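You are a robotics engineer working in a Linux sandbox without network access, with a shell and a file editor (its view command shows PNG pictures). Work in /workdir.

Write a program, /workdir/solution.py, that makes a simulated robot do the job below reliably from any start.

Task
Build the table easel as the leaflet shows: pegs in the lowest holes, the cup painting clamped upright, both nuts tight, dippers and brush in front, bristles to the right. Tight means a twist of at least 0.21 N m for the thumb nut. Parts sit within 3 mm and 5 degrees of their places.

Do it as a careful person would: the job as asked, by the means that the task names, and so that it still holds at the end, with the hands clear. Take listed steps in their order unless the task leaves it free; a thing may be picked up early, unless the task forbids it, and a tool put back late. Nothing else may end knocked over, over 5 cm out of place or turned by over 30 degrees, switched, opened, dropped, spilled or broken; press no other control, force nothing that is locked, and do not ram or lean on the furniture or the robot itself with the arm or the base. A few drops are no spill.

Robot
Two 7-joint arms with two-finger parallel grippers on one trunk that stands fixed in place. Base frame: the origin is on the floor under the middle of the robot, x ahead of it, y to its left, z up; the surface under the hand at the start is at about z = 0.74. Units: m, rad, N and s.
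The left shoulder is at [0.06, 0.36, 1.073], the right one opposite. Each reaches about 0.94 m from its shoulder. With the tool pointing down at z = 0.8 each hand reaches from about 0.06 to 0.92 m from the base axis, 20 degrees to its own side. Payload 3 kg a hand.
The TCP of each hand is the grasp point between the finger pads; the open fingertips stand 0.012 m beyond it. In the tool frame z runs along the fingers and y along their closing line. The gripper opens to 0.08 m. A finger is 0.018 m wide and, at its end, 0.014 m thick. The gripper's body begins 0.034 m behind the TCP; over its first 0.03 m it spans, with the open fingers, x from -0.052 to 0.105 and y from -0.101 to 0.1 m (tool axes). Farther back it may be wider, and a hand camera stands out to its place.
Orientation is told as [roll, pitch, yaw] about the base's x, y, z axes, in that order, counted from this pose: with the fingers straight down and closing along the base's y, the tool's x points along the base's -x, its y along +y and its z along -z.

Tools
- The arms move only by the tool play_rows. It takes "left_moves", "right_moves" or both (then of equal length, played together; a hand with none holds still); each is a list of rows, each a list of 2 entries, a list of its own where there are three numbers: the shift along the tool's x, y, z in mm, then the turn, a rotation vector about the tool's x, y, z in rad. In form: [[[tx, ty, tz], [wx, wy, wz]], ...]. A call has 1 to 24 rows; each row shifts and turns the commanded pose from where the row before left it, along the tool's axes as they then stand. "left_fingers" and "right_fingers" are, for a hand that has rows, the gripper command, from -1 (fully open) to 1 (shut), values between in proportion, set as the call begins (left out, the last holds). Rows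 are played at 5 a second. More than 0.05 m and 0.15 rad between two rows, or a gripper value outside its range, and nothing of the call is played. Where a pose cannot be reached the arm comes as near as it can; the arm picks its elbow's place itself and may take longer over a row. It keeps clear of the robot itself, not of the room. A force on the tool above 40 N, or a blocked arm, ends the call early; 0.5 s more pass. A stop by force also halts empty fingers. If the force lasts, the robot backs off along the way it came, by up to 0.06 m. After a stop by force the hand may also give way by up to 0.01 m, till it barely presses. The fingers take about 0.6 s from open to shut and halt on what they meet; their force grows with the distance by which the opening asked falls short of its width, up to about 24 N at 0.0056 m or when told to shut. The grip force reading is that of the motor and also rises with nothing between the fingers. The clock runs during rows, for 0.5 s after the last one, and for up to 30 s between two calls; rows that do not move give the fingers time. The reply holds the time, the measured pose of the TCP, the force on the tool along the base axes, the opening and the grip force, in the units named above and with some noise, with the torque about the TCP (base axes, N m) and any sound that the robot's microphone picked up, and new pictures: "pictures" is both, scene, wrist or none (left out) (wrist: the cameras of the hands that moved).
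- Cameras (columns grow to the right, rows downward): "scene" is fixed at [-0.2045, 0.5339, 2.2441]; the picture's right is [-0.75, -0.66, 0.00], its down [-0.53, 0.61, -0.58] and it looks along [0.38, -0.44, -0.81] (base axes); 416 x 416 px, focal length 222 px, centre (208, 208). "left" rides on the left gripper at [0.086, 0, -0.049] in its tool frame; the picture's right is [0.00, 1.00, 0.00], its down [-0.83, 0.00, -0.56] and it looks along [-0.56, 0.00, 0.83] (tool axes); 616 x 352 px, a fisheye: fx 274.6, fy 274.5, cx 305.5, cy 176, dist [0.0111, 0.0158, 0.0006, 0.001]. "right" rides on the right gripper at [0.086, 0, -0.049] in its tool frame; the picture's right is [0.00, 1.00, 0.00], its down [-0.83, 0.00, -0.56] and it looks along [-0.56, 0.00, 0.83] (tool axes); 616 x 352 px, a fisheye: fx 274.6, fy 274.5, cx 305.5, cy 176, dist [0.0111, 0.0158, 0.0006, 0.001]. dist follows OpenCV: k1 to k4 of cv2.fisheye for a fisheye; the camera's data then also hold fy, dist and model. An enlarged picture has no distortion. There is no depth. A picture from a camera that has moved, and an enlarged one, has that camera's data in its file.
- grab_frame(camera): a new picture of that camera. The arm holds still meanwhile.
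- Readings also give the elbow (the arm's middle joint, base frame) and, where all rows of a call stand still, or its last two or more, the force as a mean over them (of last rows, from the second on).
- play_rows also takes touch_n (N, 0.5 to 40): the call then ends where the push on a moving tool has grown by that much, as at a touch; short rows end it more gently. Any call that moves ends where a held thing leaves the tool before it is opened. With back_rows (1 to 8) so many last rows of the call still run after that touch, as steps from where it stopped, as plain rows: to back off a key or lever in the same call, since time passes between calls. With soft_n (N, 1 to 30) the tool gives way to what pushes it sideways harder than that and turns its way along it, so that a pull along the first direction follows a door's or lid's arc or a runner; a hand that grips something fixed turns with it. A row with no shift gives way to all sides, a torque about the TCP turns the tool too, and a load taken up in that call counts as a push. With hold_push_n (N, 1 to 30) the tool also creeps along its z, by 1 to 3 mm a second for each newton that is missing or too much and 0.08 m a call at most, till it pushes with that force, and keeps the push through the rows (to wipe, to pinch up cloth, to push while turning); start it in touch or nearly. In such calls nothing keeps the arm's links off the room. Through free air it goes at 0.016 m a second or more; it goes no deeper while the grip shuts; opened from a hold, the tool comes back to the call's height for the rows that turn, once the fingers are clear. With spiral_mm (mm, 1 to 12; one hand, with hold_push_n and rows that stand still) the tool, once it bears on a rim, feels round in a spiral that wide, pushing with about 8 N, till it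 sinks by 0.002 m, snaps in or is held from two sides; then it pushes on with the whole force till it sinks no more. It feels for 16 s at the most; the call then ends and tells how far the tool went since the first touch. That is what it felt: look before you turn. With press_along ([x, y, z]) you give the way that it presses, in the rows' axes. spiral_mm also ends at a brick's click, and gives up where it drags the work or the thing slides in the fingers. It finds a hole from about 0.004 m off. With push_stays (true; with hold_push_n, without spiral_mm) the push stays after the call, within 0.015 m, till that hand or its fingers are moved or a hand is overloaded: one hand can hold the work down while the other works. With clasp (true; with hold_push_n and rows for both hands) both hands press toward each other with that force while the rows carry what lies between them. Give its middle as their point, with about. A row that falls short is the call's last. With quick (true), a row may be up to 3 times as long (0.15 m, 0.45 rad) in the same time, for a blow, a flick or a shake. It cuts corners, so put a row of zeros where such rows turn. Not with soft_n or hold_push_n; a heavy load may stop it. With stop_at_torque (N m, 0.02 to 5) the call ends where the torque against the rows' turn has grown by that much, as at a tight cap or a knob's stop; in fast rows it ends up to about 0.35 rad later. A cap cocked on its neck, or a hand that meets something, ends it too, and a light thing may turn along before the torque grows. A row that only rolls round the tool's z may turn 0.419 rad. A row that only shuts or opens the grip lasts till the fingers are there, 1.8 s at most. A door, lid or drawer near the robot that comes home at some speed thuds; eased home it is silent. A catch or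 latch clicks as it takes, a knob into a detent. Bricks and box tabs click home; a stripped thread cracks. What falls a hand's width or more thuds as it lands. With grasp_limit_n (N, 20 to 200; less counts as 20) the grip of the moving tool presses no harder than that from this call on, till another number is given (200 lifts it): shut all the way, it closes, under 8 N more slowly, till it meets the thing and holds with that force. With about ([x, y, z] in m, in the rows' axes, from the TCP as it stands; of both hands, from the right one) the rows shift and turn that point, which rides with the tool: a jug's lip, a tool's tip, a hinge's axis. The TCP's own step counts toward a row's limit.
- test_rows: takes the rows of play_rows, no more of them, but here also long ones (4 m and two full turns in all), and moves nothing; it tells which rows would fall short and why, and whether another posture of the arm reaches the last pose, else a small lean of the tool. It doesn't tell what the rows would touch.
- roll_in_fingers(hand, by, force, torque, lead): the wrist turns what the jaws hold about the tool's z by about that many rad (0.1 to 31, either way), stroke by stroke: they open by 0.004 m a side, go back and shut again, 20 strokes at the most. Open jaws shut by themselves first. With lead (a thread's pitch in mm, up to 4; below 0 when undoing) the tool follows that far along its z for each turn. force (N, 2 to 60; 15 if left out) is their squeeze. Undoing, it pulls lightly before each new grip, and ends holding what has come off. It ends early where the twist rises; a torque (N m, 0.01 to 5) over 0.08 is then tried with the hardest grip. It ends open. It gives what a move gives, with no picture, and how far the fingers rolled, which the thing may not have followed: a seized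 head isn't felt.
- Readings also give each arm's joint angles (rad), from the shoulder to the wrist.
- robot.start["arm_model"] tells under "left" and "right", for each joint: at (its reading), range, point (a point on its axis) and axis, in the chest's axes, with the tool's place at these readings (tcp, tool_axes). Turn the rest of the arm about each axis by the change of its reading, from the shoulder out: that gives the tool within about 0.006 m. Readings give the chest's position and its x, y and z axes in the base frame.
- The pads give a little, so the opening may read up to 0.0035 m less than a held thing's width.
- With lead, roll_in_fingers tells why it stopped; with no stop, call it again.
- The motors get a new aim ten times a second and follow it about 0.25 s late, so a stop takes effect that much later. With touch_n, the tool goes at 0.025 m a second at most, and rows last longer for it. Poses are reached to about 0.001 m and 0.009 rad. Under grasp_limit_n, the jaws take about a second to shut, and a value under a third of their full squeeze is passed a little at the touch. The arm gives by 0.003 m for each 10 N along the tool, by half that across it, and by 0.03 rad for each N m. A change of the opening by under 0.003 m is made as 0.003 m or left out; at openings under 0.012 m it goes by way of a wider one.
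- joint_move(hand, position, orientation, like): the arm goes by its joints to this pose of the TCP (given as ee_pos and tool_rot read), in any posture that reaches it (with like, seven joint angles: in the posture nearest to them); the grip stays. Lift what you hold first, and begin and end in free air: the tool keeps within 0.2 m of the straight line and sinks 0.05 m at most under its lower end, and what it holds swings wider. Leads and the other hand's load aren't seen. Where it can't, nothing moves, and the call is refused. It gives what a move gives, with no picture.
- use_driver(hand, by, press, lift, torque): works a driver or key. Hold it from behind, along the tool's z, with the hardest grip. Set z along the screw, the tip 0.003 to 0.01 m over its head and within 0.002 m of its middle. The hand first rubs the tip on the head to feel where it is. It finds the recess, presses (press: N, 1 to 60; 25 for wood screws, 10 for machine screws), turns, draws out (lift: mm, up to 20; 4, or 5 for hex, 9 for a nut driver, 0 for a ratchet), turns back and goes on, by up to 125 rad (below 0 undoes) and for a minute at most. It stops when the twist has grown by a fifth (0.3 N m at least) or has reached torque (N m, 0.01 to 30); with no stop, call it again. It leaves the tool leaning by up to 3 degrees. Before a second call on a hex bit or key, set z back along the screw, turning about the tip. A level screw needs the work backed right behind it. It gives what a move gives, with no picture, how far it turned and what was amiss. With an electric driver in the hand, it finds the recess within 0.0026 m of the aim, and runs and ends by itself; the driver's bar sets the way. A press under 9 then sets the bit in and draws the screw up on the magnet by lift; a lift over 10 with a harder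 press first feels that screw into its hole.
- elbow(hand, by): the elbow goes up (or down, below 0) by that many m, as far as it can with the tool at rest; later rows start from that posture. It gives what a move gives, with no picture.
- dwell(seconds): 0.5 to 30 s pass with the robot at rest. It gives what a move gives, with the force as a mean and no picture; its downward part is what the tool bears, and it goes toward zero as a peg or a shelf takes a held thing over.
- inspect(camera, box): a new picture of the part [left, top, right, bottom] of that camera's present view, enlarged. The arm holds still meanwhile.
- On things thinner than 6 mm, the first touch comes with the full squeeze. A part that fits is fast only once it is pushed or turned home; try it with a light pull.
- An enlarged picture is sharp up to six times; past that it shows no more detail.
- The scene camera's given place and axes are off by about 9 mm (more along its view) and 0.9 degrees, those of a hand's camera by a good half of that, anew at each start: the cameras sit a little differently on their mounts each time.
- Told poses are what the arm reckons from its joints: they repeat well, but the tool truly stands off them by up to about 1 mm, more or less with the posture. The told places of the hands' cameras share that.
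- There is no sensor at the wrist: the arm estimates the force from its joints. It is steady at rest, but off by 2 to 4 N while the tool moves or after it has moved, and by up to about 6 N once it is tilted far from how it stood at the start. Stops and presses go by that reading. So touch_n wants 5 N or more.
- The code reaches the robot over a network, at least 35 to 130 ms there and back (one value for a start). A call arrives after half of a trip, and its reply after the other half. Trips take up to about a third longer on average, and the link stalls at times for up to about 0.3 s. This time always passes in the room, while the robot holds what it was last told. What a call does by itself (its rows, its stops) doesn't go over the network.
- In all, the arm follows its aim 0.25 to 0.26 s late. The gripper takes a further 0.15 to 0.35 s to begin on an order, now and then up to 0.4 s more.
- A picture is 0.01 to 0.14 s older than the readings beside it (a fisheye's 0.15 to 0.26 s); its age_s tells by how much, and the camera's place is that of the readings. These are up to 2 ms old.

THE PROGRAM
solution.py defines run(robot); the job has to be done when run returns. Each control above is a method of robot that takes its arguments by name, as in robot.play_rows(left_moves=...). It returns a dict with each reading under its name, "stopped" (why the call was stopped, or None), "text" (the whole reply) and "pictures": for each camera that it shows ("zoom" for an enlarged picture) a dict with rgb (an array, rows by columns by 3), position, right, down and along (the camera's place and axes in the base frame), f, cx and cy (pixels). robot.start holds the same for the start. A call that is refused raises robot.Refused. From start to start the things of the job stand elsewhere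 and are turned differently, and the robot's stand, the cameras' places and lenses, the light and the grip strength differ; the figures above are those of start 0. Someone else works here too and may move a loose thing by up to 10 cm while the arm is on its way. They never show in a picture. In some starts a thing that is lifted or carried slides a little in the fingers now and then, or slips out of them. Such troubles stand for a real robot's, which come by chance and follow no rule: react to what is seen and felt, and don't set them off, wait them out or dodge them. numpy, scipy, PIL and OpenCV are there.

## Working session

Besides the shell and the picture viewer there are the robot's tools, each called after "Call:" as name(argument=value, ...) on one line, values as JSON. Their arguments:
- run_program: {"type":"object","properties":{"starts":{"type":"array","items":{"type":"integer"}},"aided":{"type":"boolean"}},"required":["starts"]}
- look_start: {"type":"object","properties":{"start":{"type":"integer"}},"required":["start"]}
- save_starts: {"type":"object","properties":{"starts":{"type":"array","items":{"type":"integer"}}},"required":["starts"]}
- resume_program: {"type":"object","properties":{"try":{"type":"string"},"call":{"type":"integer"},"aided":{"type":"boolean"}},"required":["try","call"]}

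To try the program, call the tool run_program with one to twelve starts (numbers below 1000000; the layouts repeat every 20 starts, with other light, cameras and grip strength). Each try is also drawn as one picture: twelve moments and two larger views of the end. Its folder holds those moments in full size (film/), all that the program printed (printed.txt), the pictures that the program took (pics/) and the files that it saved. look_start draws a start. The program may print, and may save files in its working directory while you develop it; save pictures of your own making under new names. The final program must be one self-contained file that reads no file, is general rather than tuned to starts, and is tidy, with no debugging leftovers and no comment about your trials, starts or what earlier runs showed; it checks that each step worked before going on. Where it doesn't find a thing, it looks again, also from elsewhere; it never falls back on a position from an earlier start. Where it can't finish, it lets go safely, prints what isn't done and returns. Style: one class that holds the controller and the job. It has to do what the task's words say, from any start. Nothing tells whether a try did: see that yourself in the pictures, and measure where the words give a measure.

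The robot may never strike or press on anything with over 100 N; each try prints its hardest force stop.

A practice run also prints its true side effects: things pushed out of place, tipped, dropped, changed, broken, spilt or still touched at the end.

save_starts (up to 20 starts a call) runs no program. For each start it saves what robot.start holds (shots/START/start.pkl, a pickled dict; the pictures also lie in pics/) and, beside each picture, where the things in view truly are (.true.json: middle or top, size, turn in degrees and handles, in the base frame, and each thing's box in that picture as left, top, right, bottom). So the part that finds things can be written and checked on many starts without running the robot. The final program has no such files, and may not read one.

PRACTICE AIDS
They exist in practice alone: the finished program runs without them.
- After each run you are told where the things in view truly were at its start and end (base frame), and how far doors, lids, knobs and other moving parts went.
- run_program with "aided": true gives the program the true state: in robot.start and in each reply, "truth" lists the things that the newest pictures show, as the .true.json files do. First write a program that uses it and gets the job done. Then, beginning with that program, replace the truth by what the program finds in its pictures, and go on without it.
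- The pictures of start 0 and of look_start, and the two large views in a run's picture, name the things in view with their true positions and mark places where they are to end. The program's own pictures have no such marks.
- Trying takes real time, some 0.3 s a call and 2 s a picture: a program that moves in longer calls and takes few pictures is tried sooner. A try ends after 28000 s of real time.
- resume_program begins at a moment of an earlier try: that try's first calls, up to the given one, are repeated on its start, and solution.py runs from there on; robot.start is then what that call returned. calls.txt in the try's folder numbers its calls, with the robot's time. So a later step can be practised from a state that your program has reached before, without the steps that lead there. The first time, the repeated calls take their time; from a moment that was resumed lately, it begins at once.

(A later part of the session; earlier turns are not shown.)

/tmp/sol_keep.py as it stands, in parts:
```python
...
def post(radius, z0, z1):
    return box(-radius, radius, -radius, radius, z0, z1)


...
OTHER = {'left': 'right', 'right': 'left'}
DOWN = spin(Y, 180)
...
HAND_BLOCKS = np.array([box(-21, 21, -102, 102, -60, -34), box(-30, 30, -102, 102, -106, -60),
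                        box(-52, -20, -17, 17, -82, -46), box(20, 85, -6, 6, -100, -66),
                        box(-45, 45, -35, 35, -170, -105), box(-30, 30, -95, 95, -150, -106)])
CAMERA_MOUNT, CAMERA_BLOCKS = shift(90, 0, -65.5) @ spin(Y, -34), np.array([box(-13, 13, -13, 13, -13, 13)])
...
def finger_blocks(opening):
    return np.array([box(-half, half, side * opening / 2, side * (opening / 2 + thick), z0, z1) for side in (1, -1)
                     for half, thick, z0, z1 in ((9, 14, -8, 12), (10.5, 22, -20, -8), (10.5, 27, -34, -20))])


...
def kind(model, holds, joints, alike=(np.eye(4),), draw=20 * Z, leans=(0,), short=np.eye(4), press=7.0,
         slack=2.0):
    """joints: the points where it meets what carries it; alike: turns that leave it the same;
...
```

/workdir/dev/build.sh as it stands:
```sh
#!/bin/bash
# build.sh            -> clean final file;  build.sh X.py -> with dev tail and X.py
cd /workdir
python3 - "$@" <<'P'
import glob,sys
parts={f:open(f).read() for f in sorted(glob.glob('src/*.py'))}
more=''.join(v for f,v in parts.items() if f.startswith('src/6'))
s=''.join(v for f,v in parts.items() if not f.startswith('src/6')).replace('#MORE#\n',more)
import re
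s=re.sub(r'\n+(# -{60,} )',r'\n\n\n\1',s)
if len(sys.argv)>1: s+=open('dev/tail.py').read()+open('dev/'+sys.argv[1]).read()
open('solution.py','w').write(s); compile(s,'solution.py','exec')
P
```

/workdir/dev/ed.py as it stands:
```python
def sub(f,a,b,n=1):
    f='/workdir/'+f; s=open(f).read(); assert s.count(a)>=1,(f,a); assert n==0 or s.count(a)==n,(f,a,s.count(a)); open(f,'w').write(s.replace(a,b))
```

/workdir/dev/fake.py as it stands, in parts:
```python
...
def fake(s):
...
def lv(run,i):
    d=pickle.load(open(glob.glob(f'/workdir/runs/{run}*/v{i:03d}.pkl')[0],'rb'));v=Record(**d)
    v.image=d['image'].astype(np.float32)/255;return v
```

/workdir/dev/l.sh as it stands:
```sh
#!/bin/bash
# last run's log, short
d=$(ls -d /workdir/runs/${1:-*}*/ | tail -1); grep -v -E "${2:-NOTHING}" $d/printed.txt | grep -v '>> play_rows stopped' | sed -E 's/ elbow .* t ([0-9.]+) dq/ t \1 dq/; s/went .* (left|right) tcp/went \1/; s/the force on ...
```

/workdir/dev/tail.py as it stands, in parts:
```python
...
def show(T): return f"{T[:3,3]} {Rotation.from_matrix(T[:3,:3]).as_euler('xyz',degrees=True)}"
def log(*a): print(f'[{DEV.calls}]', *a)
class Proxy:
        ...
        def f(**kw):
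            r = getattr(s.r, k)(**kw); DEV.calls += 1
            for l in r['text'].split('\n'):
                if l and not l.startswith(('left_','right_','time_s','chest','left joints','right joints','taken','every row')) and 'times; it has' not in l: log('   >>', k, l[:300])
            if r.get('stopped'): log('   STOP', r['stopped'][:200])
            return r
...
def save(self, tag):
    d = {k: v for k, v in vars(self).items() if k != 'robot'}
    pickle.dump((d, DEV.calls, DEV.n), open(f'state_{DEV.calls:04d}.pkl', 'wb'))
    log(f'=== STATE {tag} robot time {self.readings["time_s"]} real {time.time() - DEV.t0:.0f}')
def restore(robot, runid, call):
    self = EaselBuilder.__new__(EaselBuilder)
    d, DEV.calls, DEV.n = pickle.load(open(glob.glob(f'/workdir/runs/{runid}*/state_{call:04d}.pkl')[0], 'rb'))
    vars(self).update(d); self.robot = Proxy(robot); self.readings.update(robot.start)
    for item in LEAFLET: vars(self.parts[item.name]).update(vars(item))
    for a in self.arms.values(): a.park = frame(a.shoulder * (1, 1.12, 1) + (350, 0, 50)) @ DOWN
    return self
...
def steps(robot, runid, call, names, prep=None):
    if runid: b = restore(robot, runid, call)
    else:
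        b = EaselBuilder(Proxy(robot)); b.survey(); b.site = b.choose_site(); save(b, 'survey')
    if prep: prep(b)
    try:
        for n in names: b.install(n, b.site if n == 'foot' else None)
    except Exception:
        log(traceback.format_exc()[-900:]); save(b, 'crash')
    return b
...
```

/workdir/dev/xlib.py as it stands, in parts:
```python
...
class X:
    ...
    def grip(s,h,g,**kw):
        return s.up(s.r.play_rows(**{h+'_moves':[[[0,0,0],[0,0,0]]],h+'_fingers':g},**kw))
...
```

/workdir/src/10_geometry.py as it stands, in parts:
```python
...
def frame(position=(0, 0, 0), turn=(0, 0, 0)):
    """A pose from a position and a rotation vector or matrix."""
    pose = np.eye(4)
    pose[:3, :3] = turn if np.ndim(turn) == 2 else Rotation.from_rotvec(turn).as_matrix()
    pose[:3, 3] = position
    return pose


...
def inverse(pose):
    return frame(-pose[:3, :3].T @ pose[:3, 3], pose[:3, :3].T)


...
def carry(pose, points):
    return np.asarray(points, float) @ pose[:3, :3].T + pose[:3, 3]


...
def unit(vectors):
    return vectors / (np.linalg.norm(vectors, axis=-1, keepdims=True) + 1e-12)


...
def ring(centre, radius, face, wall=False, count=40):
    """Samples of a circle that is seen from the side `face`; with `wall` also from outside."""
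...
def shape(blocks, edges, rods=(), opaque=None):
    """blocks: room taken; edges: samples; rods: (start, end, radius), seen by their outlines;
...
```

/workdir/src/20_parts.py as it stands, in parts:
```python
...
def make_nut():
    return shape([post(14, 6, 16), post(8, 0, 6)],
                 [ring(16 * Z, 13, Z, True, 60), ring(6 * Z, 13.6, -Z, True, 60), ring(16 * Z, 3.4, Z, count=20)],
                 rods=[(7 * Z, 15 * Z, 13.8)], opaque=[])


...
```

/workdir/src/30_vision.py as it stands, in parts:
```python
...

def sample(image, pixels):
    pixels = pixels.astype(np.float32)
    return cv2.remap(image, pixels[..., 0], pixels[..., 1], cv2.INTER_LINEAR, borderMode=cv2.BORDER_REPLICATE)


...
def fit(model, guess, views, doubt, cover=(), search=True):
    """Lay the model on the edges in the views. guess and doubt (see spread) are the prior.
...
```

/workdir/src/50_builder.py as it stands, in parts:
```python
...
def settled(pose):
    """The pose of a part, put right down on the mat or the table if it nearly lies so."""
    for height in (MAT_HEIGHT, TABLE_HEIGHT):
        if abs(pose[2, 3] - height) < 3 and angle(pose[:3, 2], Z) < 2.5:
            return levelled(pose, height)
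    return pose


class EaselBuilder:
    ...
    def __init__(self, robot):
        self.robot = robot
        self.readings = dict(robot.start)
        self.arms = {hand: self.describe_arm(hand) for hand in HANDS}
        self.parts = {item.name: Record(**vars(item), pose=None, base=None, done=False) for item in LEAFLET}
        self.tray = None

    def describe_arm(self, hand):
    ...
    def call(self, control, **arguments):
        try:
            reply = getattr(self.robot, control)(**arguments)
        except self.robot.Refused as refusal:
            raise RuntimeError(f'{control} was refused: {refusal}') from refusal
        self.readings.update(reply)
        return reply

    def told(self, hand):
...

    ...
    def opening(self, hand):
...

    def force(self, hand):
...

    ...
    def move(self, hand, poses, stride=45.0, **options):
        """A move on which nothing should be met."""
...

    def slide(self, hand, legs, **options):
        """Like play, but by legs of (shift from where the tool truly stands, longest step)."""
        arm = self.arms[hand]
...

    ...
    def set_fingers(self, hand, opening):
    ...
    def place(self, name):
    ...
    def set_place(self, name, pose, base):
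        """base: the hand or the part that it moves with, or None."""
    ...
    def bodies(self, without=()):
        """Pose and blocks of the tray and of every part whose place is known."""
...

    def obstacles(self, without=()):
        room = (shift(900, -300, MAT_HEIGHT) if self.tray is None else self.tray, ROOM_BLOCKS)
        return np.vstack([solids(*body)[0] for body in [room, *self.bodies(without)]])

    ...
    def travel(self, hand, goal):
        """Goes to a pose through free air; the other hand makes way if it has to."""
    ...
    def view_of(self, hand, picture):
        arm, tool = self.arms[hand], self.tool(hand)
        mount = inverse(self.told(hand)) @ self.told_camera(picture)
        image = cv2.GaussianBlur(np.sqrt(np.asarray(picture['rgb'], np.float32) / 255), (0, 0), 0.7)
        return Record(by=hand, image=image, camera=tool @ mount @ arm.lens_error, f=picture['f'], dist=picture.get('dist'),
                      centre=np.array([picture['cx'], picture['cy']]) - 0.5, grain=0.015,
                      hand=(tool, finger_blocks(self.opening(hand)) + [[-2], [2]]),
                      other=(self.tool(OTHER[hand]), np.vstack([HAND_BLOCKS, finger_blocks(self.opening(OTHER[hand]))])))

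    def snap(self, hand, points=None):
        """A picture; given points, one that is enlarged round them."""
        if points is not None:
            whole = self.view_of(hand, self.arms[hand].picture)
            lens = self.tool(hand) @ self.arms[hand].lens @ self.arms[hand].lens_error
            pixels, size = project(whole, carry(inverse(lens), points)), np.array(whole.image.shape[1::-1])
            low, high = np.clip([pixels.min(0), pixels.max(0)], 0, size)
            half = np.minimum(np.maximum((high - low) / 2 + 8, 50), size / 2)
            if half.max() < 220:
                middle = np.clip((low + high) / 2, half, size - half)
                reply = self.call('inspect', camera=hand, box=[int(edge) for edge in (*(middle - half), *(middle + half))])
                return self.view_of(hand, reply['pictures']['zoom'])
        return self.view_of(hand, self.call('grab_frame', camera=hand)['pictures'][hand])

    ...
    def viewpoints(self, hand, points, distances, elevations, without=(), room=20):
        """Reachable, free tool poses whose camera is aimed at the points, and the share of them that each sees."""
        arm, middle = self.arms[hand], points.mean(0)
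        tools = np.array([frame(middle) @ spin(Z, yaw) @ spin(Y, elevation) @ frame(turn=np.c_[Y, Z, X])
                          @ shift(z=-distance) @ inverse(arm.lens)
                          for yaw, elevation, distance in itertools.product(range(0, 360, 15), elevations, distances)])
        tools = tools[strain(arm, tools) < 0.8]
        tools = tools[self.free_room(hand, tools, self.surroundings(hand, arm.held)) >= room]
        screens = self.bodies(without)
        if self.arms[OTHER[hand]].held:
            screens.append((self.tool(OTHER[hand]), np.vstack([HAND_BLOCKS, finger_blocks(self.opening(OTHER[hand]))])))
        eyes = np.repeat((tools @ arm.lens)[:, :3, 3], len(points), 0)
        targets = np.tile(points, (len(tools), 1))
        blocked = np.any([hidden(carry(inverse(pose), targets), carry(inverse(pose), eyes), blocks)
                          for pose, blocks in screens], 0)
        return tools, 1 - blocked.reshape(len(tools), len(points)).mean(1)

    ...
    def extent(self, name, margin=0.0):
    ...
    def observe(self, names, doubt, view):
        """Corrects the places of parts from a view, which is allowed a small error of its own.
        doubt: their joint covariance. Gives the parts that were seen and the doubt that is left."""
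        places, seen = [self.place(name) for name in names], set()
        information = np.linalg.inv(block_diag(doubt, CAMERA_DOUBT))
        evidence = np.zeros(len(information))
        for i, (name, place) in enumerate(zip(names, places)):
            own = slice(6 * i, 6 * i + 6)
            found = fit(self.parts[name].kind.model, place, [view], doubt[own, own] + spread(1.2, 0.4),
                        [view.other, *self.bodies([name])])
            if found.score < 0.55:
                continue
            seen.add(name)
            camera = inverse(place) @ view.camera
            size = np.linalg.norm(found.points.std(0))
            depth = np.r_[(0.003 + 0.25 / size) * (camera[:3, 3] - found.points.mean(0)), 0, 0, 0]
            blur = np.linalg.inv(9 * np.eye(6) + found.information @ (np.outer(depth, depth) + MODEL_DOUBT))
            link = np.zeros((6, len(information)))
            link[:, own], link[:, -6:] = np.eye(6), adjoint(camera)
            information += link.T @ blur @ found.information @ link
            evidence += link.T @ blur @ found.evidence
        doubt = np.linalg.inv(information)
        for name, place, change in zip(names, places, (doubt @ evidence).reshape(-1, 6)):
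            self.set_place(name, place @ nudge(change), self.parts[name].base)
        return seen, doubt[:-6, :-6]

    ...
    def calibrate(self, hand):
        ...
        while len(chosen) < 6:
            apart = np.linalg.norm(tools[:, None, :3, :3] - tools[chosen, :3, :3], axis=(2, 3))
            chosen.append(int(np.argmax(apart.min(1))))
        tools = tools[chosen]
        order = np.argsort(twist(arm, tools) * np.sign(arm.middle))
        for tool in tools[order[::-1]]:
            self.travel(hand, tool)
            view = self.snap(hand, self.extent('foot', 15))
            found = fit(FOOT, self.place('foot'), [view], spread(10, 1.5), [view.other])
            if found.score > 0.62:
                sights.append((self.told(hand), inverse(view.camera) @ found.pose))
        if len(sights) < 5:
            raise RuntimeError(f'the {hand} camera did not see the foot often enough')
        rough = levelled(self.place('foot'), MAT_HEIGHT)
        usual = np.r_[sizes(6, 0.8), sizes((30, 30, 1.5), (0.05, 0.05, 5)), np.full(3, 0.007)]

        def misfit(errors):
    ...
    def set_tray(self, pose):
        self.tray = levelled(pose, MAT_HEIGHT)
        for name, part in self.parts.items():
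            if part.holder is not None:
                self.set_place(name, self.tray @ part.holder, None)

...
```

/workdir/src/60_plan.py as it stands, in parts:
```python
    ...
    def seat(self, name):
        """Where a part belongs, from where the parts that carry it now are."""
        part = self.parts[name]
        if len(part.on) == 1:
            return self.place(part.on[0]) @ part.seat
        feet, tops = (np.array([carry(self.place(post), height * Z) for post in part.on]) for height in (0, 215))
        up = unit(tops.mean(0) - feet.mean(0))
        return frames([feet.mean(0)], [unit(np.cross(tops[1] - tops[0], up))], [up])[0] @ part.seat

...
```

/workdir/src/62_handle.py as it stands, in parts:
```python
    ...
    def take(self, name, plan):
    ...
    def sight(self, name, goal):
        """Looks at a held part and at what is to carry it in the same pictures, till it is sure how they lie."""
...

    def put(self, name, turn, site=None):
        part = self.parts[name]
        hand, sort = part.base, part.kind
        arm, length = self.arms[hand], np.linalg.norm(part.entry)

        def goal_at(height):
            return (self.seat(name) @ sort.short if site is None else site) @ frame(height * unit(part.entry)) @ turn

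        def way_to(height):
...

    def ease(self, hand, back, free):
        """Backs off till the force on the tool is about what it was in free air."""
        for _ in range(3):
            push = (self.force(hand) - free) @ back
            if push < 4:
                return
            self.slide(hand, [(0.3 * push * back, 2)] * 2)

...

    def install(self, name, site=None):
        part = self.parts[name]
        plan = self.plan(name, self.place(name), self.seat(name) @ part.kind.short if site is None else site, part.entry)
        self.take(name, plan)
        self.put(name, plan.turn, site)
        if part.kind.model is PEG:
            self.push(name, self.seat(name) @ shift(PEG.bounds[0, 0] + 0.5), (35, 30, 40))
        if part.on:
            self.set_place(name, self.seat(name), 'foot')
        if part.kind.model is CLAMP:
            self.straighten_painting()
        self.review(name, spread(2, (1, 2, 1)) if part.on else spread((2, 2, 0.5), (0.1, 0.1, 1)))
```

View /tmp/a.png

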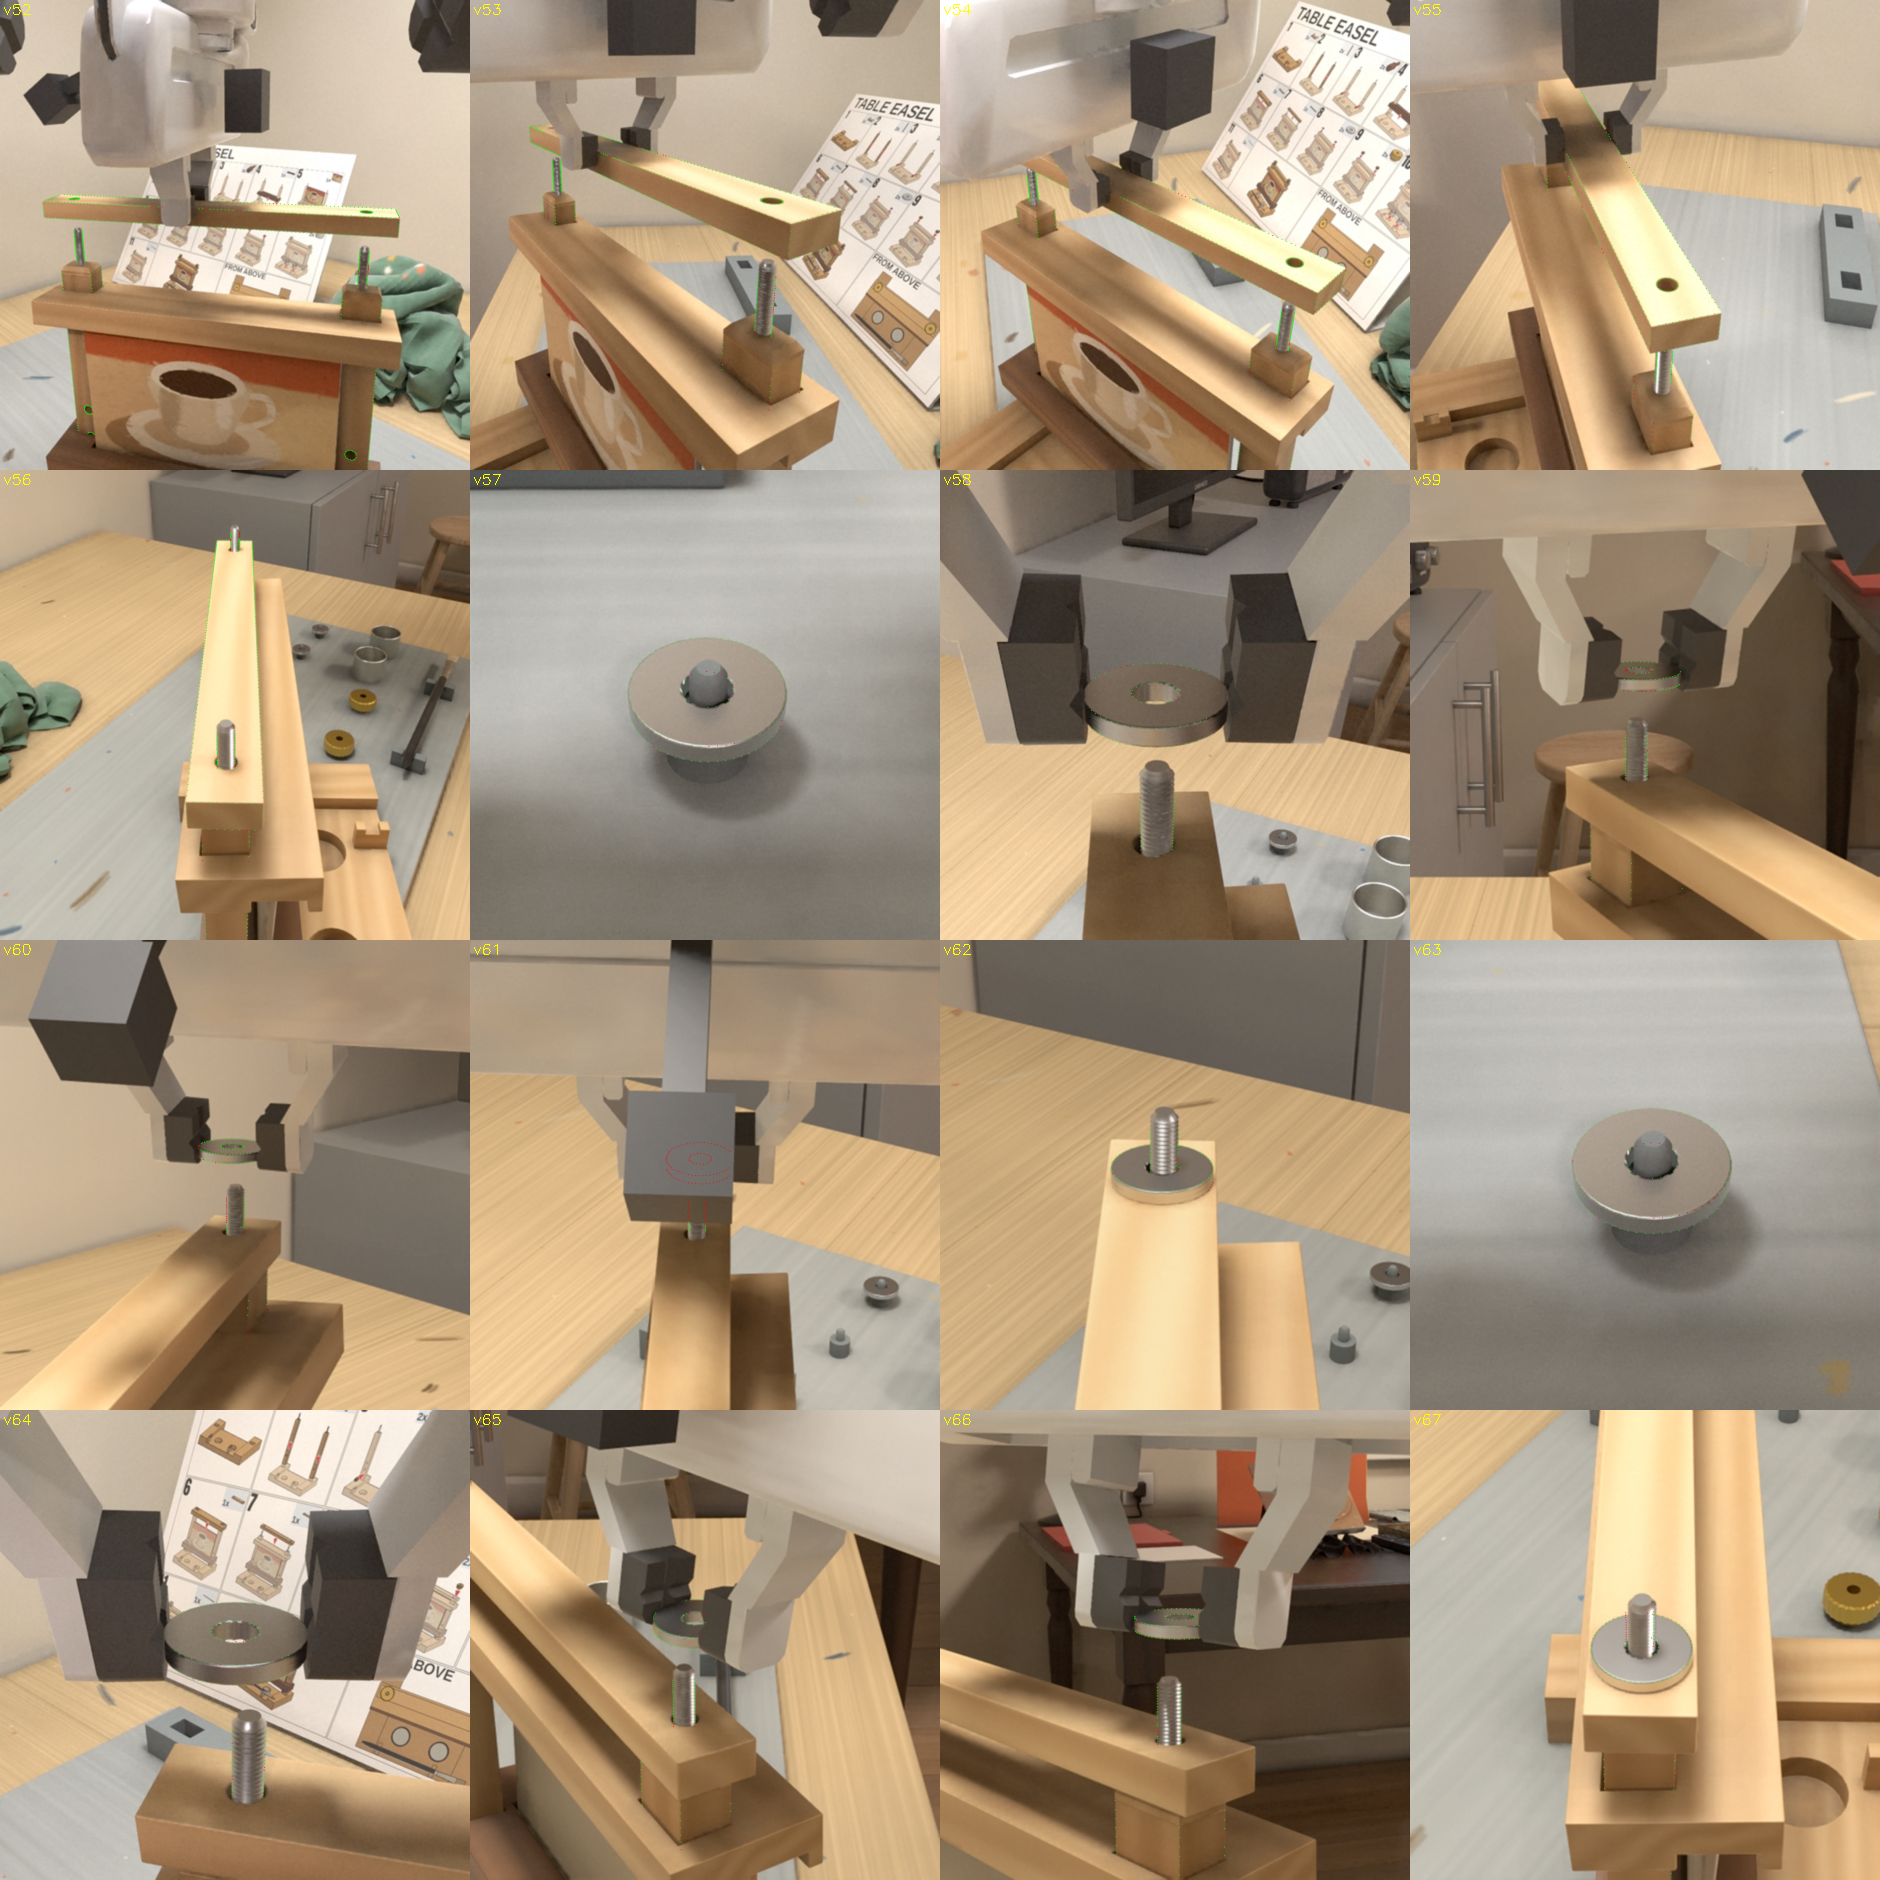

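```bash
cd /workdir; python3 - <<'E'
exec(open('/workdir/dev/ed.py').read())
sub('src/50_builder.py',"other=(self.tool(OTHER[hand]), np.vstack([HAND_BLOCKS, finger_blocks(self.opening(OTHER[hand]))])))","other=self.hand_bodies(OTHER[hand]))")
sub('src/50_builder.py',"screens.append((self.tool(OTHER[hand]), np.vstack([HAND_BLOCKS, finger_blocks(self.opening(OTHER[hand]))])))","screens += self.hand_bodies(OTHER[hand])")
sub('src/50_builder.py',"[view.other, *self.bodies([name])]","view.other + self.bodies([name])")
sub('src/50_builder.py',"[view.other]","view.other",0)
sub('src/50_builder.py',"    def obstacles(self","""    def hand_bodies(self, hand):
        tool = self.tool(hand)
        return [(tool, HAND_BLOCKS), (tool, finger_blocks(self.opening(hand))), (tool @ CAMERA_MOUNT, 1.3 * CAMERA_BLOCKS)]

    def obstacles(self""")
s=open('src/62_handle.py').read()
i=s.index("    def put(");j=s.index("    def ease(")
s=s[:i]+'''    def goal(self, name, plan, height=0.0):
        """Where a held part is to be when it is so far before the place where it is let go."""
        part = self.parts[name]
        return self.seat(name) @ part.kind.short @ frame(height * unit(part.entry)) @ plan.turn

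    def way_to(self, name, plan, height):
        return carry(self.goal(name, plan, height) - self.place(name), self.parts[name].kind.joints.mean(0))

    def height(self, name, plan):
        way = self.way_to(name, plan, 0)
        return way @ (way - self.way_to(name, plan, 1))

    def line_up(self, name, plan):
        """Brings a held part to just before what is to carry it."""
        part, hand = self.parts[name], plan.hand
        length = np.linalg.norm(part.entry)
        self.travel(hand, self.goal(name, plan, length + 25) @ inverse(part.pose))
        self.move(hand, [self.goal(name, plan, length + 10) @ inverse(part.pose)], 5)
        if part.on:
            self.sight(name, self.goal(name, plan, length))
        self.move(hand, [self.goal(name, plan, length + 8) @ inverse(part.pose)], 3)
        self.slide(hand, [(self.way_to(name, plan, length + 4), 2)] * 2)

    def put(self, name, plan):
        part, hand = self.parts[name], plan.hand
        arm, sort, length = self.arms[hand], part.kind, np.linalg.norm(part.entry)
        way_to = functools.partial(self.way_to, name, plan)
        self.line_up(name, plan)
        inside, free = max(length - 5, 0) if sort.press else 0, self.force(hand)
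        stopped = self.slide(hand, [(way_to(inside), 1)], touch_n=6)
        if not stopped and sort.press:
            self.slide(hand, [(way_to(min(inside, 3)), 4.5), (way_to(-2 - 0.3 * sort.press), 1)], touch_n=sort.press)
        left = self.height(name, plan)
        if left > sort.slack:
            self.slide(hand, [(way_to(length + 10), 4)])
            raise RuntimeError(f'the {name} stopped {left:.0f} mm short')
        self.ease(hand, unit(way_to(1) - way_to(0)), free)
        self.set_fingers(hand, arm.grip.opening)
        clear = way_to(length + 25)
        self.set_place(name, self.place(name) @ inverse(plan.turn), 'foot' if part.on else None)
        arm.held = None
        self.slide(hand, [(clear, 10)])
        arm.aim = self.told(hand)

'''+s[j:]
s=s.replace("def install(self, name, site=None):","def install(self, name):").replace("self.seat(name) @ part.kind.short if site is None else site","self.seat(name) @ part.kind.short").replace("self.put(name, plan.turn, site)","self.put(name, plan)")
open('src/62_handle.py','w').write(s)
sub('src/60_plan.py',"        if len(part.on) == 1:\n            return self.place(part.on[0]) @ part.seat\n","        if len(part.on) < 2:\n            return self.place(part.on[0]) @ part.seat if part.on else self.site\n")
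sub('src/60_plan.py',"        for name, part in self.parts.items():\n            goal = self.seat(name) if part.on else site\n","        self.site = site\n        for name, part in self.parts.items():\n            goal = self.seat(name)\n")
sub('src/50_builder.py',"        self.tray = None\n","        self.tray = self.site = None\n")
sub('dev/tail.py',"b.install(n, b.site if n == 'foot' else None)","b.install(n)")
E
cat > dev/x.py <<'E'
def st(b,h,tag=''):
    log(tag,show(b.tool(h)@DOWN),'F',b.force(h),'T',np.array(b.readings[h+'_ft_torque']),'w',b.opening(h),'q7',b.readings[h+'_joint angles'][6],'t',b.readings['time_s'])
def run(robot):
    b=restore(robot,'030',365); n='right nut'; p=b.parts[n]
    plan=b.plan(n,b.place(n),b.seat(n),p.entry); h=plan.hand
    b.take(n,plan); b.line_up(n,plan); b.plan_=plan; st(b,h,'lined')
    save(b,'lined')
    b.slide(h,[(b.way_to(n,plan,7),0.7)],touch_n=5); st(b,h,'touch'); log('height',b.height(n,plan))
    save(b,'touch')
    b.snap(h,b.extent(n,20))
    b.call('roll_in_fingers',hand=h,by=10,force=15,torque=0.3,lead=1); st(b,h,'rolled'); log('height',b.height(n,plan))
    b.snap(h,b.extent(n,20))
    save(b,'rolled')
E
dev/build.sh x.py
```

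```text
(no output)
```

Call:
resume_program(try="030_start3", call=365)

```text
start 3: the program crashed; ended at 668 s after 3 calls; force stops 0; side effects: none; picture: runs/031_start3/film.png
truly, at the start (base frame, m): easel foot middle [0.693, -0.003, 0.771], turned 88.0 degrees; easel upright middle [0.889, 0.367, 0.877], turned -91.0 degrees; ledge peg middle [0.808, -0.192, 0.768], turned -91.0 degrees; thick washer middle [0.806, -0.322, 0.763], turned -91.0 degrees; small steel dipper middle [0.721, -0.321, 0.767], turned -91.0 degrees; easel upright middle [0.887, 0.267, 0.877], turned -91.0 degrees; ledge peg middle [0.807, -0.252, 0.768], turned -91.0 degrees; thick washer middle [0.806, -0.382, 0.763], turned -91.0 degrees; small steel dipper middle [0.721, -0.381, 0.767], turned -91.0 degrees; dark easel ledge middle [0.599, 0.353, 0.76], turned -87.0 degrees; small cup painting middle [0.891, -0.293, 0.817], turned -91.0 degrees; easel clamp bar middle [0.745, 0.331, 0.761], turned 85.0 degrees; easel head rail middle [0.821, 0.303, 0.758], turned -91.0 degrees; black study brush middle [0.642, -0.28, 0.768], turned -91.0 degrees; thumb nut middle [0.706, -0.18, 0.76], turned 99.0 degrees; thumb nut middle [0.708, -0.258, 0.76], turned -137.0 degrees
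truly, at the end (base frame, m): easel foot middle [0.68, -0.001, 0.771], turned -61.0 degrees; easel upright middle [0.663, 0.104, 0.877], turned 119.0 degrees; thick washer middle [0.758, -0.071, 0.985], turned -152.0 degrees; small steel dipper middle [0.721, -0.321, 0.767], turned -91.0 degrees; easel upright middle [0.758, -0.072, 0.877], turned -61.0 degrees; ledge peg middle [0.657, 0.1, 0.801], turned -62.0 degrees; thick washer middle [0.662, 0.104, 0.984], turned -46.0 degrees; small steel dipper middle [0.721, -0.381, 0.767], turned -91.0 degrees; dark easel ledge middle [0.701, 0.01, 0.818], turned -61.0 degrees; small cup painting middle [0.694, 0.007, 0.876], turned -61.0 degrees; easel clamp bar middle [0.703, 0.011, 0.943], turned -61.0 degrees; easel head rail middle [0.71, 0.016, 0.977], turned 119.0 degrees; black study brush middle [0.642, -0.28, 0.768], turned -91.0 degrees; thumb nut middle [0.706, -0.18, 0.76], turned 99.0 degrees; thumb nut middle [0.708, -0.258, 0.76], turned -137.0 degrees; easel work board middle [0.77, 0.008, 0.76], turned -91.0 degrees
[365] TAKE right nut right 1.7 [ 707.75 -258.03  770.48] [ 0.38  0.46 30.  ] opening 40
[366]    went [(410, -403, 1123), (708, -258, 825)] right tcp [ 708. -258.  825.] tw -25 lean 0.01 elbow [ 316. -322. 1272.] side -2 q [ 0.14  0.66  0.01  1.78  0.    0.72 -0.36] t 666.0 dq 0.01
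[367]    fingers right 80.0 80.0 0.0 F [-1.1 -0.2  0.3]
[368]    fit v68 NUT score 0.46 n 127 change [-1.62 -0.34  1.34 -0.47  1.52  0.  ]
[368]    obs right nut [ 707.58 -258.    754.48] [ 0.38  0.46 30.  ]
Traceback (most recent call last):
  File "solution.py", line 1431, in run
    b.take(n,plan); b.line_up(n,plan); b.plan_=plan; st(b,h,'lined')
    ~~~~~~^^^^^^^^
  File "solution.py", line 1367, in g
    r = f(self, *a, **k)
  File "solution.py", line 1172, in take
    raise RuntimeError(f'the {name} is not where it was')
RuntimeError: the right nut is not where it was
```

```bash
cd /workdir; dev/l.sh 031 'obs .* upright' 330 | tail -n 45; python3 dev/v.py 031 'range(68,68+len(glob.glob("runs/031*/v*.pkl")))' 4 470
```

```text
[365] TAKE right nut right 1.7 [ 707.75 -258.03  770.48] [ 0.38  0.46 30.  ] opening 40
[366]    went right [ 708. -258.  825.] tw -25 lean 0.01 t 666.0 dq 0.01
[367]    fingers right 80.0 80.0 0.0 F [-1.1 -0.2  0.3]
[368]    fit v68 NUT score 0.46 n 127 change [-1.62 -0.34  1.34 -0.47  1.52  0.  ]
[368]    obs right nut [ 707.58 -258.    754.48] [ 0.38  0.46 30.  ]
Traceback (most recent call last):
  File "solution.py", line 1431, in run
    b.take(n,plan); b.line_up(n,plan); b.plan_=plan; st(b,h,'lined')
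    ~~~~~~^^^^^^^^
  File "solution.py", line 1367, in g
    r = f(self, *a, **k)
  File "solution.py", line 1172, in take
    raise RuntimeError(f'the {name} is not where it was')
RuntimeError: the right nut is not where it was
```

View /tmp/a.png

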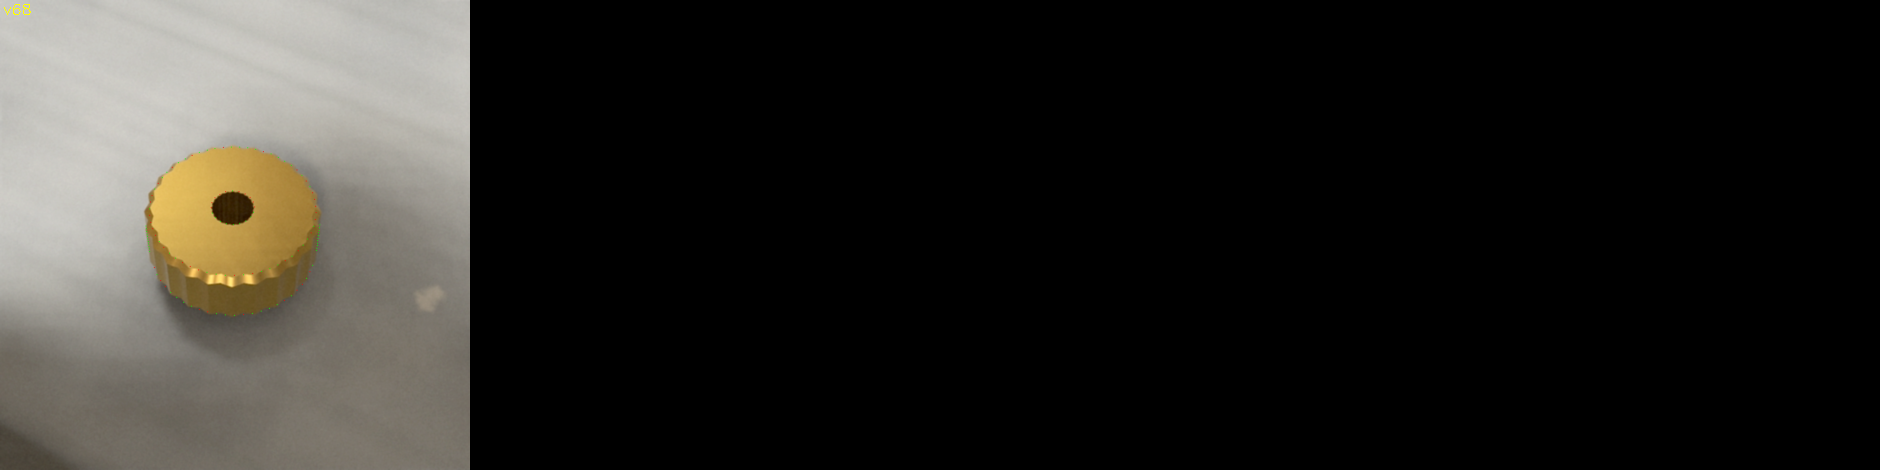

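```bash
cd /workdir; python3 - <<'E'
exec(open('/workdir/dev/ed.py').read())
sub('src/30_vision.py',"def sample(image","""def coarser(view, point, most=3.0):
    \"\"\"The view with no more than so many pixels to a millimetre at the point: knurls and threads then blur into lines.\"\"\"
    scale = most * np.linalg.norm(point - view.camera[:3, 3]) / view.f
    if scale < 1:
        view.image = cv2.resize(view.image, None, fx=scale, fy=scale, interpolation=cv2.INTER_AREA)
        view.f, view.centre = view.f * scale, (view.centre + 0.5) * scale - 0.5
    return view


def sample(image""")
sub('src/50_builder.py',"return self.view_of(hand, reply['pictures']['zoom'])","return coarser(self.view_of(hand, reply['pictures']['zoom']), points.mean(0))")
E
cat > /tmp/t.py <<'E'
exec(open('/workdir/dev/fake.py').read())
v=lv('031',68);f=v.fits[0];print(v.image.shape,v.f/np.linalg.norm(v.camera[:3,3]-f['pose'][:3,3]))
for most in (3,2.5,2):
  w=coarser(lv('031',68),f['pose'][:3,3],most)
  for r1,r2,z2,r3 in itertools.product((12.7,13,13.4),(13.6,),(5,6,7),(3.1,3.4)):
    m=shape([post(14, 6, 16), post(8, 0, 6)],[ring(16 * Z, r1, Z, True, 60), ring(z2 * Z, r2, -Z, True, 60), ring(16 * Z, r3, Z, count=20)],rods=[(7 * Z, 15 * Z, 13.8)], opaque=[])
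    r=fit(m,f['guess'],[w],f['doubt']); print(most,r1,r2,z2,r3,'%.2f'%r.score,show(r.pose))
E
python3 /tmp/t.py
```

```text
(616, 616, 3) 7.610307185006182
3 12.7 13.6 5 3.1 0.76 [ 707.22 -258.51  755.38] [ 0.27 -0.58 30.  ]
3 12.7 13.6 5 3.4 0.73 [ 707.29 -258.46  755.26] [ 0.31 -0.51 30.  ]
3 12.7 13.6 6 3.1 0.85 [ 706.63 -258.91  755.98] [ 0.09  0.17 30.  ]
3 12.7 13.6 6 3.4 0.81 [ 706.66 -258.9   755.89] [ 0.08  0.28 30.  ]
3 12.7 13.6 7 3.1 0.81 [ 705.97 -259.3   756.67] [ 0.05  0.71 30.  ]
3 12.7 13.6 7 3.4 0.77 [ 706.01 -259.26  756.55] [ 0.14  0.87 30.  ]
3 13 13.6 5 3.1 0.74 [ 707.63 -258.29  754.39] [ 0.32  0.59 30.  ]
3 13 13.6 5 3.4 0.74 [ 707.71 -258.27  754.25] [ 0.25  0.67 30.  ]
3 13 13.6 6 3.1 0.81 [ 706.62 -258.9   755.46] [ 0.15  1.67 30.01]
3 13 13.6 6 3.4 0.81 [ 706.65 -258.89  755.38] [ 0.14  1.79 30.01]
3 13 13.6 7 3.1 0.75 [ 705.84 -259.3   756.34] [ 0.3   2.24 30.01]
3 13 13.6 7 3.4 0.73 [ 705.87 -259.28  756.24] [ 0.34  2.4  30.01]
3 13.4 13.6 5 3.1 0.70 [ 708.05 -257.74  753.07] [ 0.81  2.1  30.02]
3 13.4 13.6 5 3.4 0.73 [ 708.14 -257.66  752.87] [ 0.91  2.1  30.02]
3 13.4 13.6 6 3.1 0.75 [ 706.31 -259.05  755.26] [ 0.17  3.68 30.02]
3 13.4 13.6 6 3.4 0.77 [ 706.36 -259.02  755.16] [ 0.16  3.73 30.02]
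3 13.4 13.6 7 3.1 0.74 [ 706.47 -258.94  755.48] [ 0.2  -0.75 30.  ]
3 13.4 13.6 7 3.4 0.74 [ 706.49 -258.94  755.48] [ 0.17 -0.82 30.  ]
2.5 12.7 13.6 5 3.1 0.80 [ 707.38 -258.45  755.21] [ 0.14 -0.7  30.  ]
2.5 12.7 13.6 5 3.4 0.78 [ 707.41 -258.45  755.13] [ 0.1  -0.58 30.  ]
2.5 12.7 13.6 6 3.1 0.86 [ 706.64 -258.91  755.99] [ 0.04  0.09 30.  ]
2.5 12.7 13.6 6 3.4 0.84 [ 706.64 -258.9   755.91] [ 0.08  0.29 30.  ]
2.5 12.7 13.6 7 3.1 0.84 [ 705.98 -259.28  756.64] [ 0.07  0.72 30.  ]
2.5 12.7 13.6 7 3.4 0.81 [ 706.02 -259.28  756.54] [ 0.01  0.84 30.  ]
2.5 13 13.6 5 3.1 0.78 [ 707.66 -258.29  754.36] [ 0.24  0.56 30.  ]
2.5 13 13.6 5 3.4 0.77 [ 707.78 -258.25  754.17] [ 0.13  0.63 30.  ]
2.5 13 13.6 6 3.1 0.83 [ 706.61 -258.87  755.53] [ 0.27  1.46 30.01]
2.5 13 13.6 6 3.4 0.82 [ 706.6  -258.87  755.47] [ 0.3   1.71 30.01]
2.5 13 13.6 7 3.1 0.79 [ 705.85 -259.29  756.33] [ 0.36  2.06 30.01]
2.5 13 13.6 7 3.4 0.77 [ 705.92 -259.25  756.19] [ 0.37  2.16 30.01]
2.5 13.4 13.6 5 3.1 0.76 [ 707.69 -258.22  753.68] [ 0.55  2.45 30.02]
2.5 13.4 13.6 5 3.4 0.76 [ 707.8  -258.17  753.51] [ 0.48  2.47 30.02]
2.5 13.4 13.6 6 3.1 0.79 [ 706.4  -258.91  755.12] [ 0.57  3.35 30.03]
2.5 13.4 13.6 6 3.4 0.81 [ 706.39 -258.87  755.05] [ 0.79  3.5  30.03]
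2.5 13.4 13.6 7 3.1 0.80 [ 706.39 -258.97  755.58] [ 0.26 -0.65 30.  ]
2.5 13.4 13.6 7 3.4 0.80 [ 706.44 -258.95  755.51] [ 0.27 -0.76 29.99]
2 12.7 13.6 5 3.1 0.81 [ 707.32 -258.48  755.29] [ 0.22 -0.5  30.  ]
2 12.7 13.6 5 3.4 0.79 [ 707.32 -258.47  755.23] [ 0.25 -0.33 30.  ]
2 12.7 13.6 6 3.1 0.87 [ 706.65 -258.88  755.94] [ 0.17  0.27 30.  ]
2 12.7 13.6 6 3.4 0.85 [ 706.66 -258.88  755.88] [ 0.18  0.42 30.  ]
2 12.7 13.6 7 3.1 0.84 [ 705.97 -259.29  756.69] [ 0.1   0.68 30.  ]
2 12.7 13.6 7 3.4 0.82 [ 705.99 -259.28  756.6 ] [ 0.13  0.81 30.  ]
2 13 13.6 5 3.1 0.82 [ 707.53 -258.37  754.52] [ 0.27  0.86 30.  ]
2 13 13.6 5 3.4 0.82 [ 707.57 -258.33  754.43] [ 0.33  0.9  30.  ]
2 13 13.6 6 3.1 0.85 [ 706.77 -258.8   755.31] [ 0.3   1.49 30.01]
2 13 13.6 6 3.4 0.84 [ 706.77 -258.79  755.25] [ 0.34  1.66 30.01]
2 13 13.6 7 3.1 0.82 [ 705.93 -259.25  756.26] [ 0.32  1.94 30.01]
2 13 13.6 7 3.4 0.79 [ 705.91 -259.23  756.22] [ 0.53  2.09 30.01]
2 13.4 13.6 5 3.1 0.78 [ 707.53 -258.27  753.88] [ 0.38  2.6  30.02]
2 13.4 13.6 5 3.4 0.79 [ 707.59 -258.23  753.75] [ 0.48  2.67 30.02]
2 13.4 13.6 6 3.1 0.82 [ 706.59 -258.88  754.96] [ 0.1   3.17 30.01]
2 13.4 13.6 6 3.4 0.82 [ 706.62 -258.83  754.84] [ 0.31  3.39 30.02]
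2 13.4 13.6 7 3.1 0.80 [ 706.4  -258.93  755.55] [ 0.41 -0.56 29.99]
2 13.4 13.6 7 3.4 0.81 [ 706.47 -258.91  755.48] [ 0.33 -0.72 29.99]
```

```bash
cd /workdir; python3 - <<'E'
exec(open('/workdir/dev/ed.py').read())
sub('src/20_parts.py',"ring(16 * Z, 13, Z, True, 60), ring(6 * Z, 13.6, -Z, True, 60), ring(16 * Z, 3.4, Z, count=20)","ring(16 * Z, 13, Z, True, 60), ring(6 * Z, 13.8, -Z, True, 60), ring(16 * Z, 3.15, Z, count=20)")
sub('src/30_vision.py',"most=3.0","most=2.5")
sub('dev/x.py',"    plan=b.plan","    for k in ('right nut','left nut','right dipper','left dipper'): b.set_place(k,settled(b.place(k)),None)\n    plan=b.plan")
E
dev/build.sh x.py
```

```text
(no output)
```

Call:
resume_program(try="030_start3", call=365)

```text
start 3: the program ran to its end; ended at 733 s after 22 calls; force stops 0; side effects: none; picture: runs/032_start3/film.png
truly, at the start (base frame, m): easel foot middle [0.693, -0.003, 0.771], turned 88.0 degrees; easel upright middle [0.889, 0.367, 0.877], turned -91.0 degrees; ledge peg middle [0.808, -0.192, 0.768], turned -91.0 degrees; thick washer middle [0.806, -0.322, 0.763], turned -91.0 degrees; small steel dipper middle [0.721, -0.321, 0.767], turned -91.0 degrees; easel upright middle [0.887, 0.267, 0.877], turned -91.0 degrees; ledge peg middle [0.807, -0.252, 0.768], turned -91.0 degrees; thick washer middle [0.806, -0.382, 0.763], turned -91.0 degrees; small steel dipper middle [0.721, -0.381, 0.767], turned -91.0 degrees; dark easel ledge middle [0.599, 0.353, 0.76], turned -87.0 degrees; small cup painting middle [0.891, -0.293, 0.817], turned -91.0 degrees; easel clamp bar middle [0.745, 0.331, 0.761], turned 85.0 degrees; easel head rail middle [0.821, 0.303, 0.758], turned -91.0 degrees; black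 study brush middle [0.642, -0.28, 0.768], turned -91.0 degrees; thumb nut middle [0.706, -0.18, 0.76], turned 99.0 degrees; thumb nut middle [0.708, -0.258, 0.76], turned -137.0 degrees
truly, at the end (base frame, m): easel foot middle [0.68, -0.001, 0.771], turned -61.0 degrees; easel upright middle [0.663, 0.104, 0.878], turned 118.0 degrees; thick washer middle [0.757, -0.073, 0.985], turned -163.0 degrees; small steel dipper middle [0.721, -0.321, 0.767], turned -91.0 degrees; easel upright middle [0.758, -0.072, 0.878], turned -62.0 degrees; thick washer middle [0.661, 0.104, 0.985], turned -46.0 degrees; small steel dipper middle [0.721, -0.381, 0.767], turned -91.0 degrees; dark easel ledge middle [0.701, 0.011, 0.818], turned -61.0 degrees; small cup painting middle [0.694, 0.007, 0.876], turned -62.0 degrees; easel clamp bar middle [0.702, 0.011, 0.943], turned -62.0 degrees; easel head rail middle [0.709, 0.016, 0.977], turned 118.0 degrees; black study brush middle [0.642, -0.28, 0.768], turned -91.0 degrees; thumb nut middle [0.706, -0.18, 0.76], turned 99.0 degrees; thumb nut middle [0.757, -0.073, 0.998], turned -5.0 degrees; easel work board middle [0.77, 0.008, 0.76], turned -91.0 degrees; green painting t-shirt middle [1.062, 0.012, 0.784], its own corners (two of the hem, then the upper outer ends) [[0.968, 0.004, 0.743], [1.072, 0.031, 0.742], [0.981, -0.117, 0.752], [0.993, 0.072, 0.741]], the middle of its top edge [1.172, -0.02, 0.744], 12% lying open
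2  0.04] [-2.33  1.19  0.25] F [-1.1  1.8  0.8] w 27.5
[377]    fit v69 NUT score 0.83 n 86 change [-1.22 -0.53  1.66  0.03  0.02 -0.  ]
[377]    fit v69 UPRIGHT score 0.84 n 30 change [ 1.05  0.31  0.    0.09  0.6  -0.  ]
[377]    obs right nut [ 755.86  -73.63 1010.02] [ 0.12 -0.67 28.91]
[377]    obs right upright [759.24 -71.81 756.12] [-0.07 -0.57 28.92]
[377]    gap [2.85 1.56 1.21] off [-1.31 -0.25 23.93]
[378]    went [(618, 183, 1139), (757, 139, 1106)] left tcp [ 756.  138. 1106.] tw -36 lean 0.65 elbow [ 284.  338. 1309.] side 6 q [ 0.04  0.51  0.15  1.39  0.68  1.21 -1.64] t 683.8 dq 0.04
[379]    fit v70 NUT score 0.76 n 61 change [ 1.02  0.46 -0.1   0.03 -0.66  0.  ]
[379]    fit v70 UPRIGHT score 0.68 n 44 change [ 0.54 -0.39  0.    0.09  0.11  0.17]
[379]    obs right nut [ 756.26  -73.64 1010.04] [ 0.12 -0.86 28.9 ]
[379]    obs right upright [759.46 -71.7  756.12] [-0.06 -0.41 28.92]
[379]    gap [0.5  0.53 0.95] off [-1.92 -0.41 23.94]
[380]    went [(756, 138, 1106), (506, 72, 1127)] left tcp [ 506.   71. 1127.] tw 48 lean 0.04 elbow [  38.  370. 1399.] side -4 q [ 0.54 -0.33  0.03  2.56 -0.07  0.19  0.11] t 687.2 dq 0.03
[381]    fit v71 NUT score 0.82 n 68 change [-1.07 -0.01 -0.52 -0.03  0.36 -0.  ]
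[381]    fit v71 UPRIGHT score 0.70 n 45 change [-0.82 -0.37  0.   -0.02  0.06 -0.21]
[381]    obs right nut [ 755.9   -73.56 1010.09] [ 0.13 -0.76 28.91]
[381]    obs right upright [759.38 -71.74 756.12] [-0.06 -0.41 28.92]
[381]    gap [0.42 0.37 0.88] off [-2.13 -0.19 23.99]
[382]    play right {} to [ 757.55  -72.1  1023.13] err [-0.55 -0.1   0.67] [-1.32  0.84  0.29] F [-0.8  0.3  0.3] w 27.5
[383]    slide right {} by [ 0.6   0.1  -4.67] left [-0.1  -0.2   0.33] F [0.7 1.4 0.9] w 27.5
[383] lined [ 757.7  -71.9 1018.8] [ 0.   -0.11 28.9 ] F [0.7 1.4 0.9] T [-0.19  0.02 -0.04] w 27.5 q7 -0.099 t 690.0
[383] === STATE lined robot time 690.0 real 33
[384]    slide right {'touch_n': 5} by [-0.03 -0.18 -9.67] left [ 0.17 -0.28  0.03] F [ 0.9  1.1 -0.8] w 27.5
[384] touch [ 757.5  -71.8 1009.1] [ 0.   0.  28.9] F [ 0.9  1.1 -0.8] T [-0.2  -0.05  0.01] w 27.5 q7 -0.099 t 693.4
[384] height 6.974620665633004
[384] === STATE touch robot time 693.4 real 40
[386]    >> roll_in_fingers fingers rolled: 10.001
[386]    >> roll_in_fingers strokes: 5
[386] rolled [ 757.8  -72.6 1005.7] [ 0.42 -0.03 -4.39] F [-2.4  0.8  1.2] T [-0.09 -0.24 -0.04] w 42.5 q7 0.471 t 733.3
[386] height 3.573774637718937
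[387] === STATE rolled robot time 733.3 real 166
```

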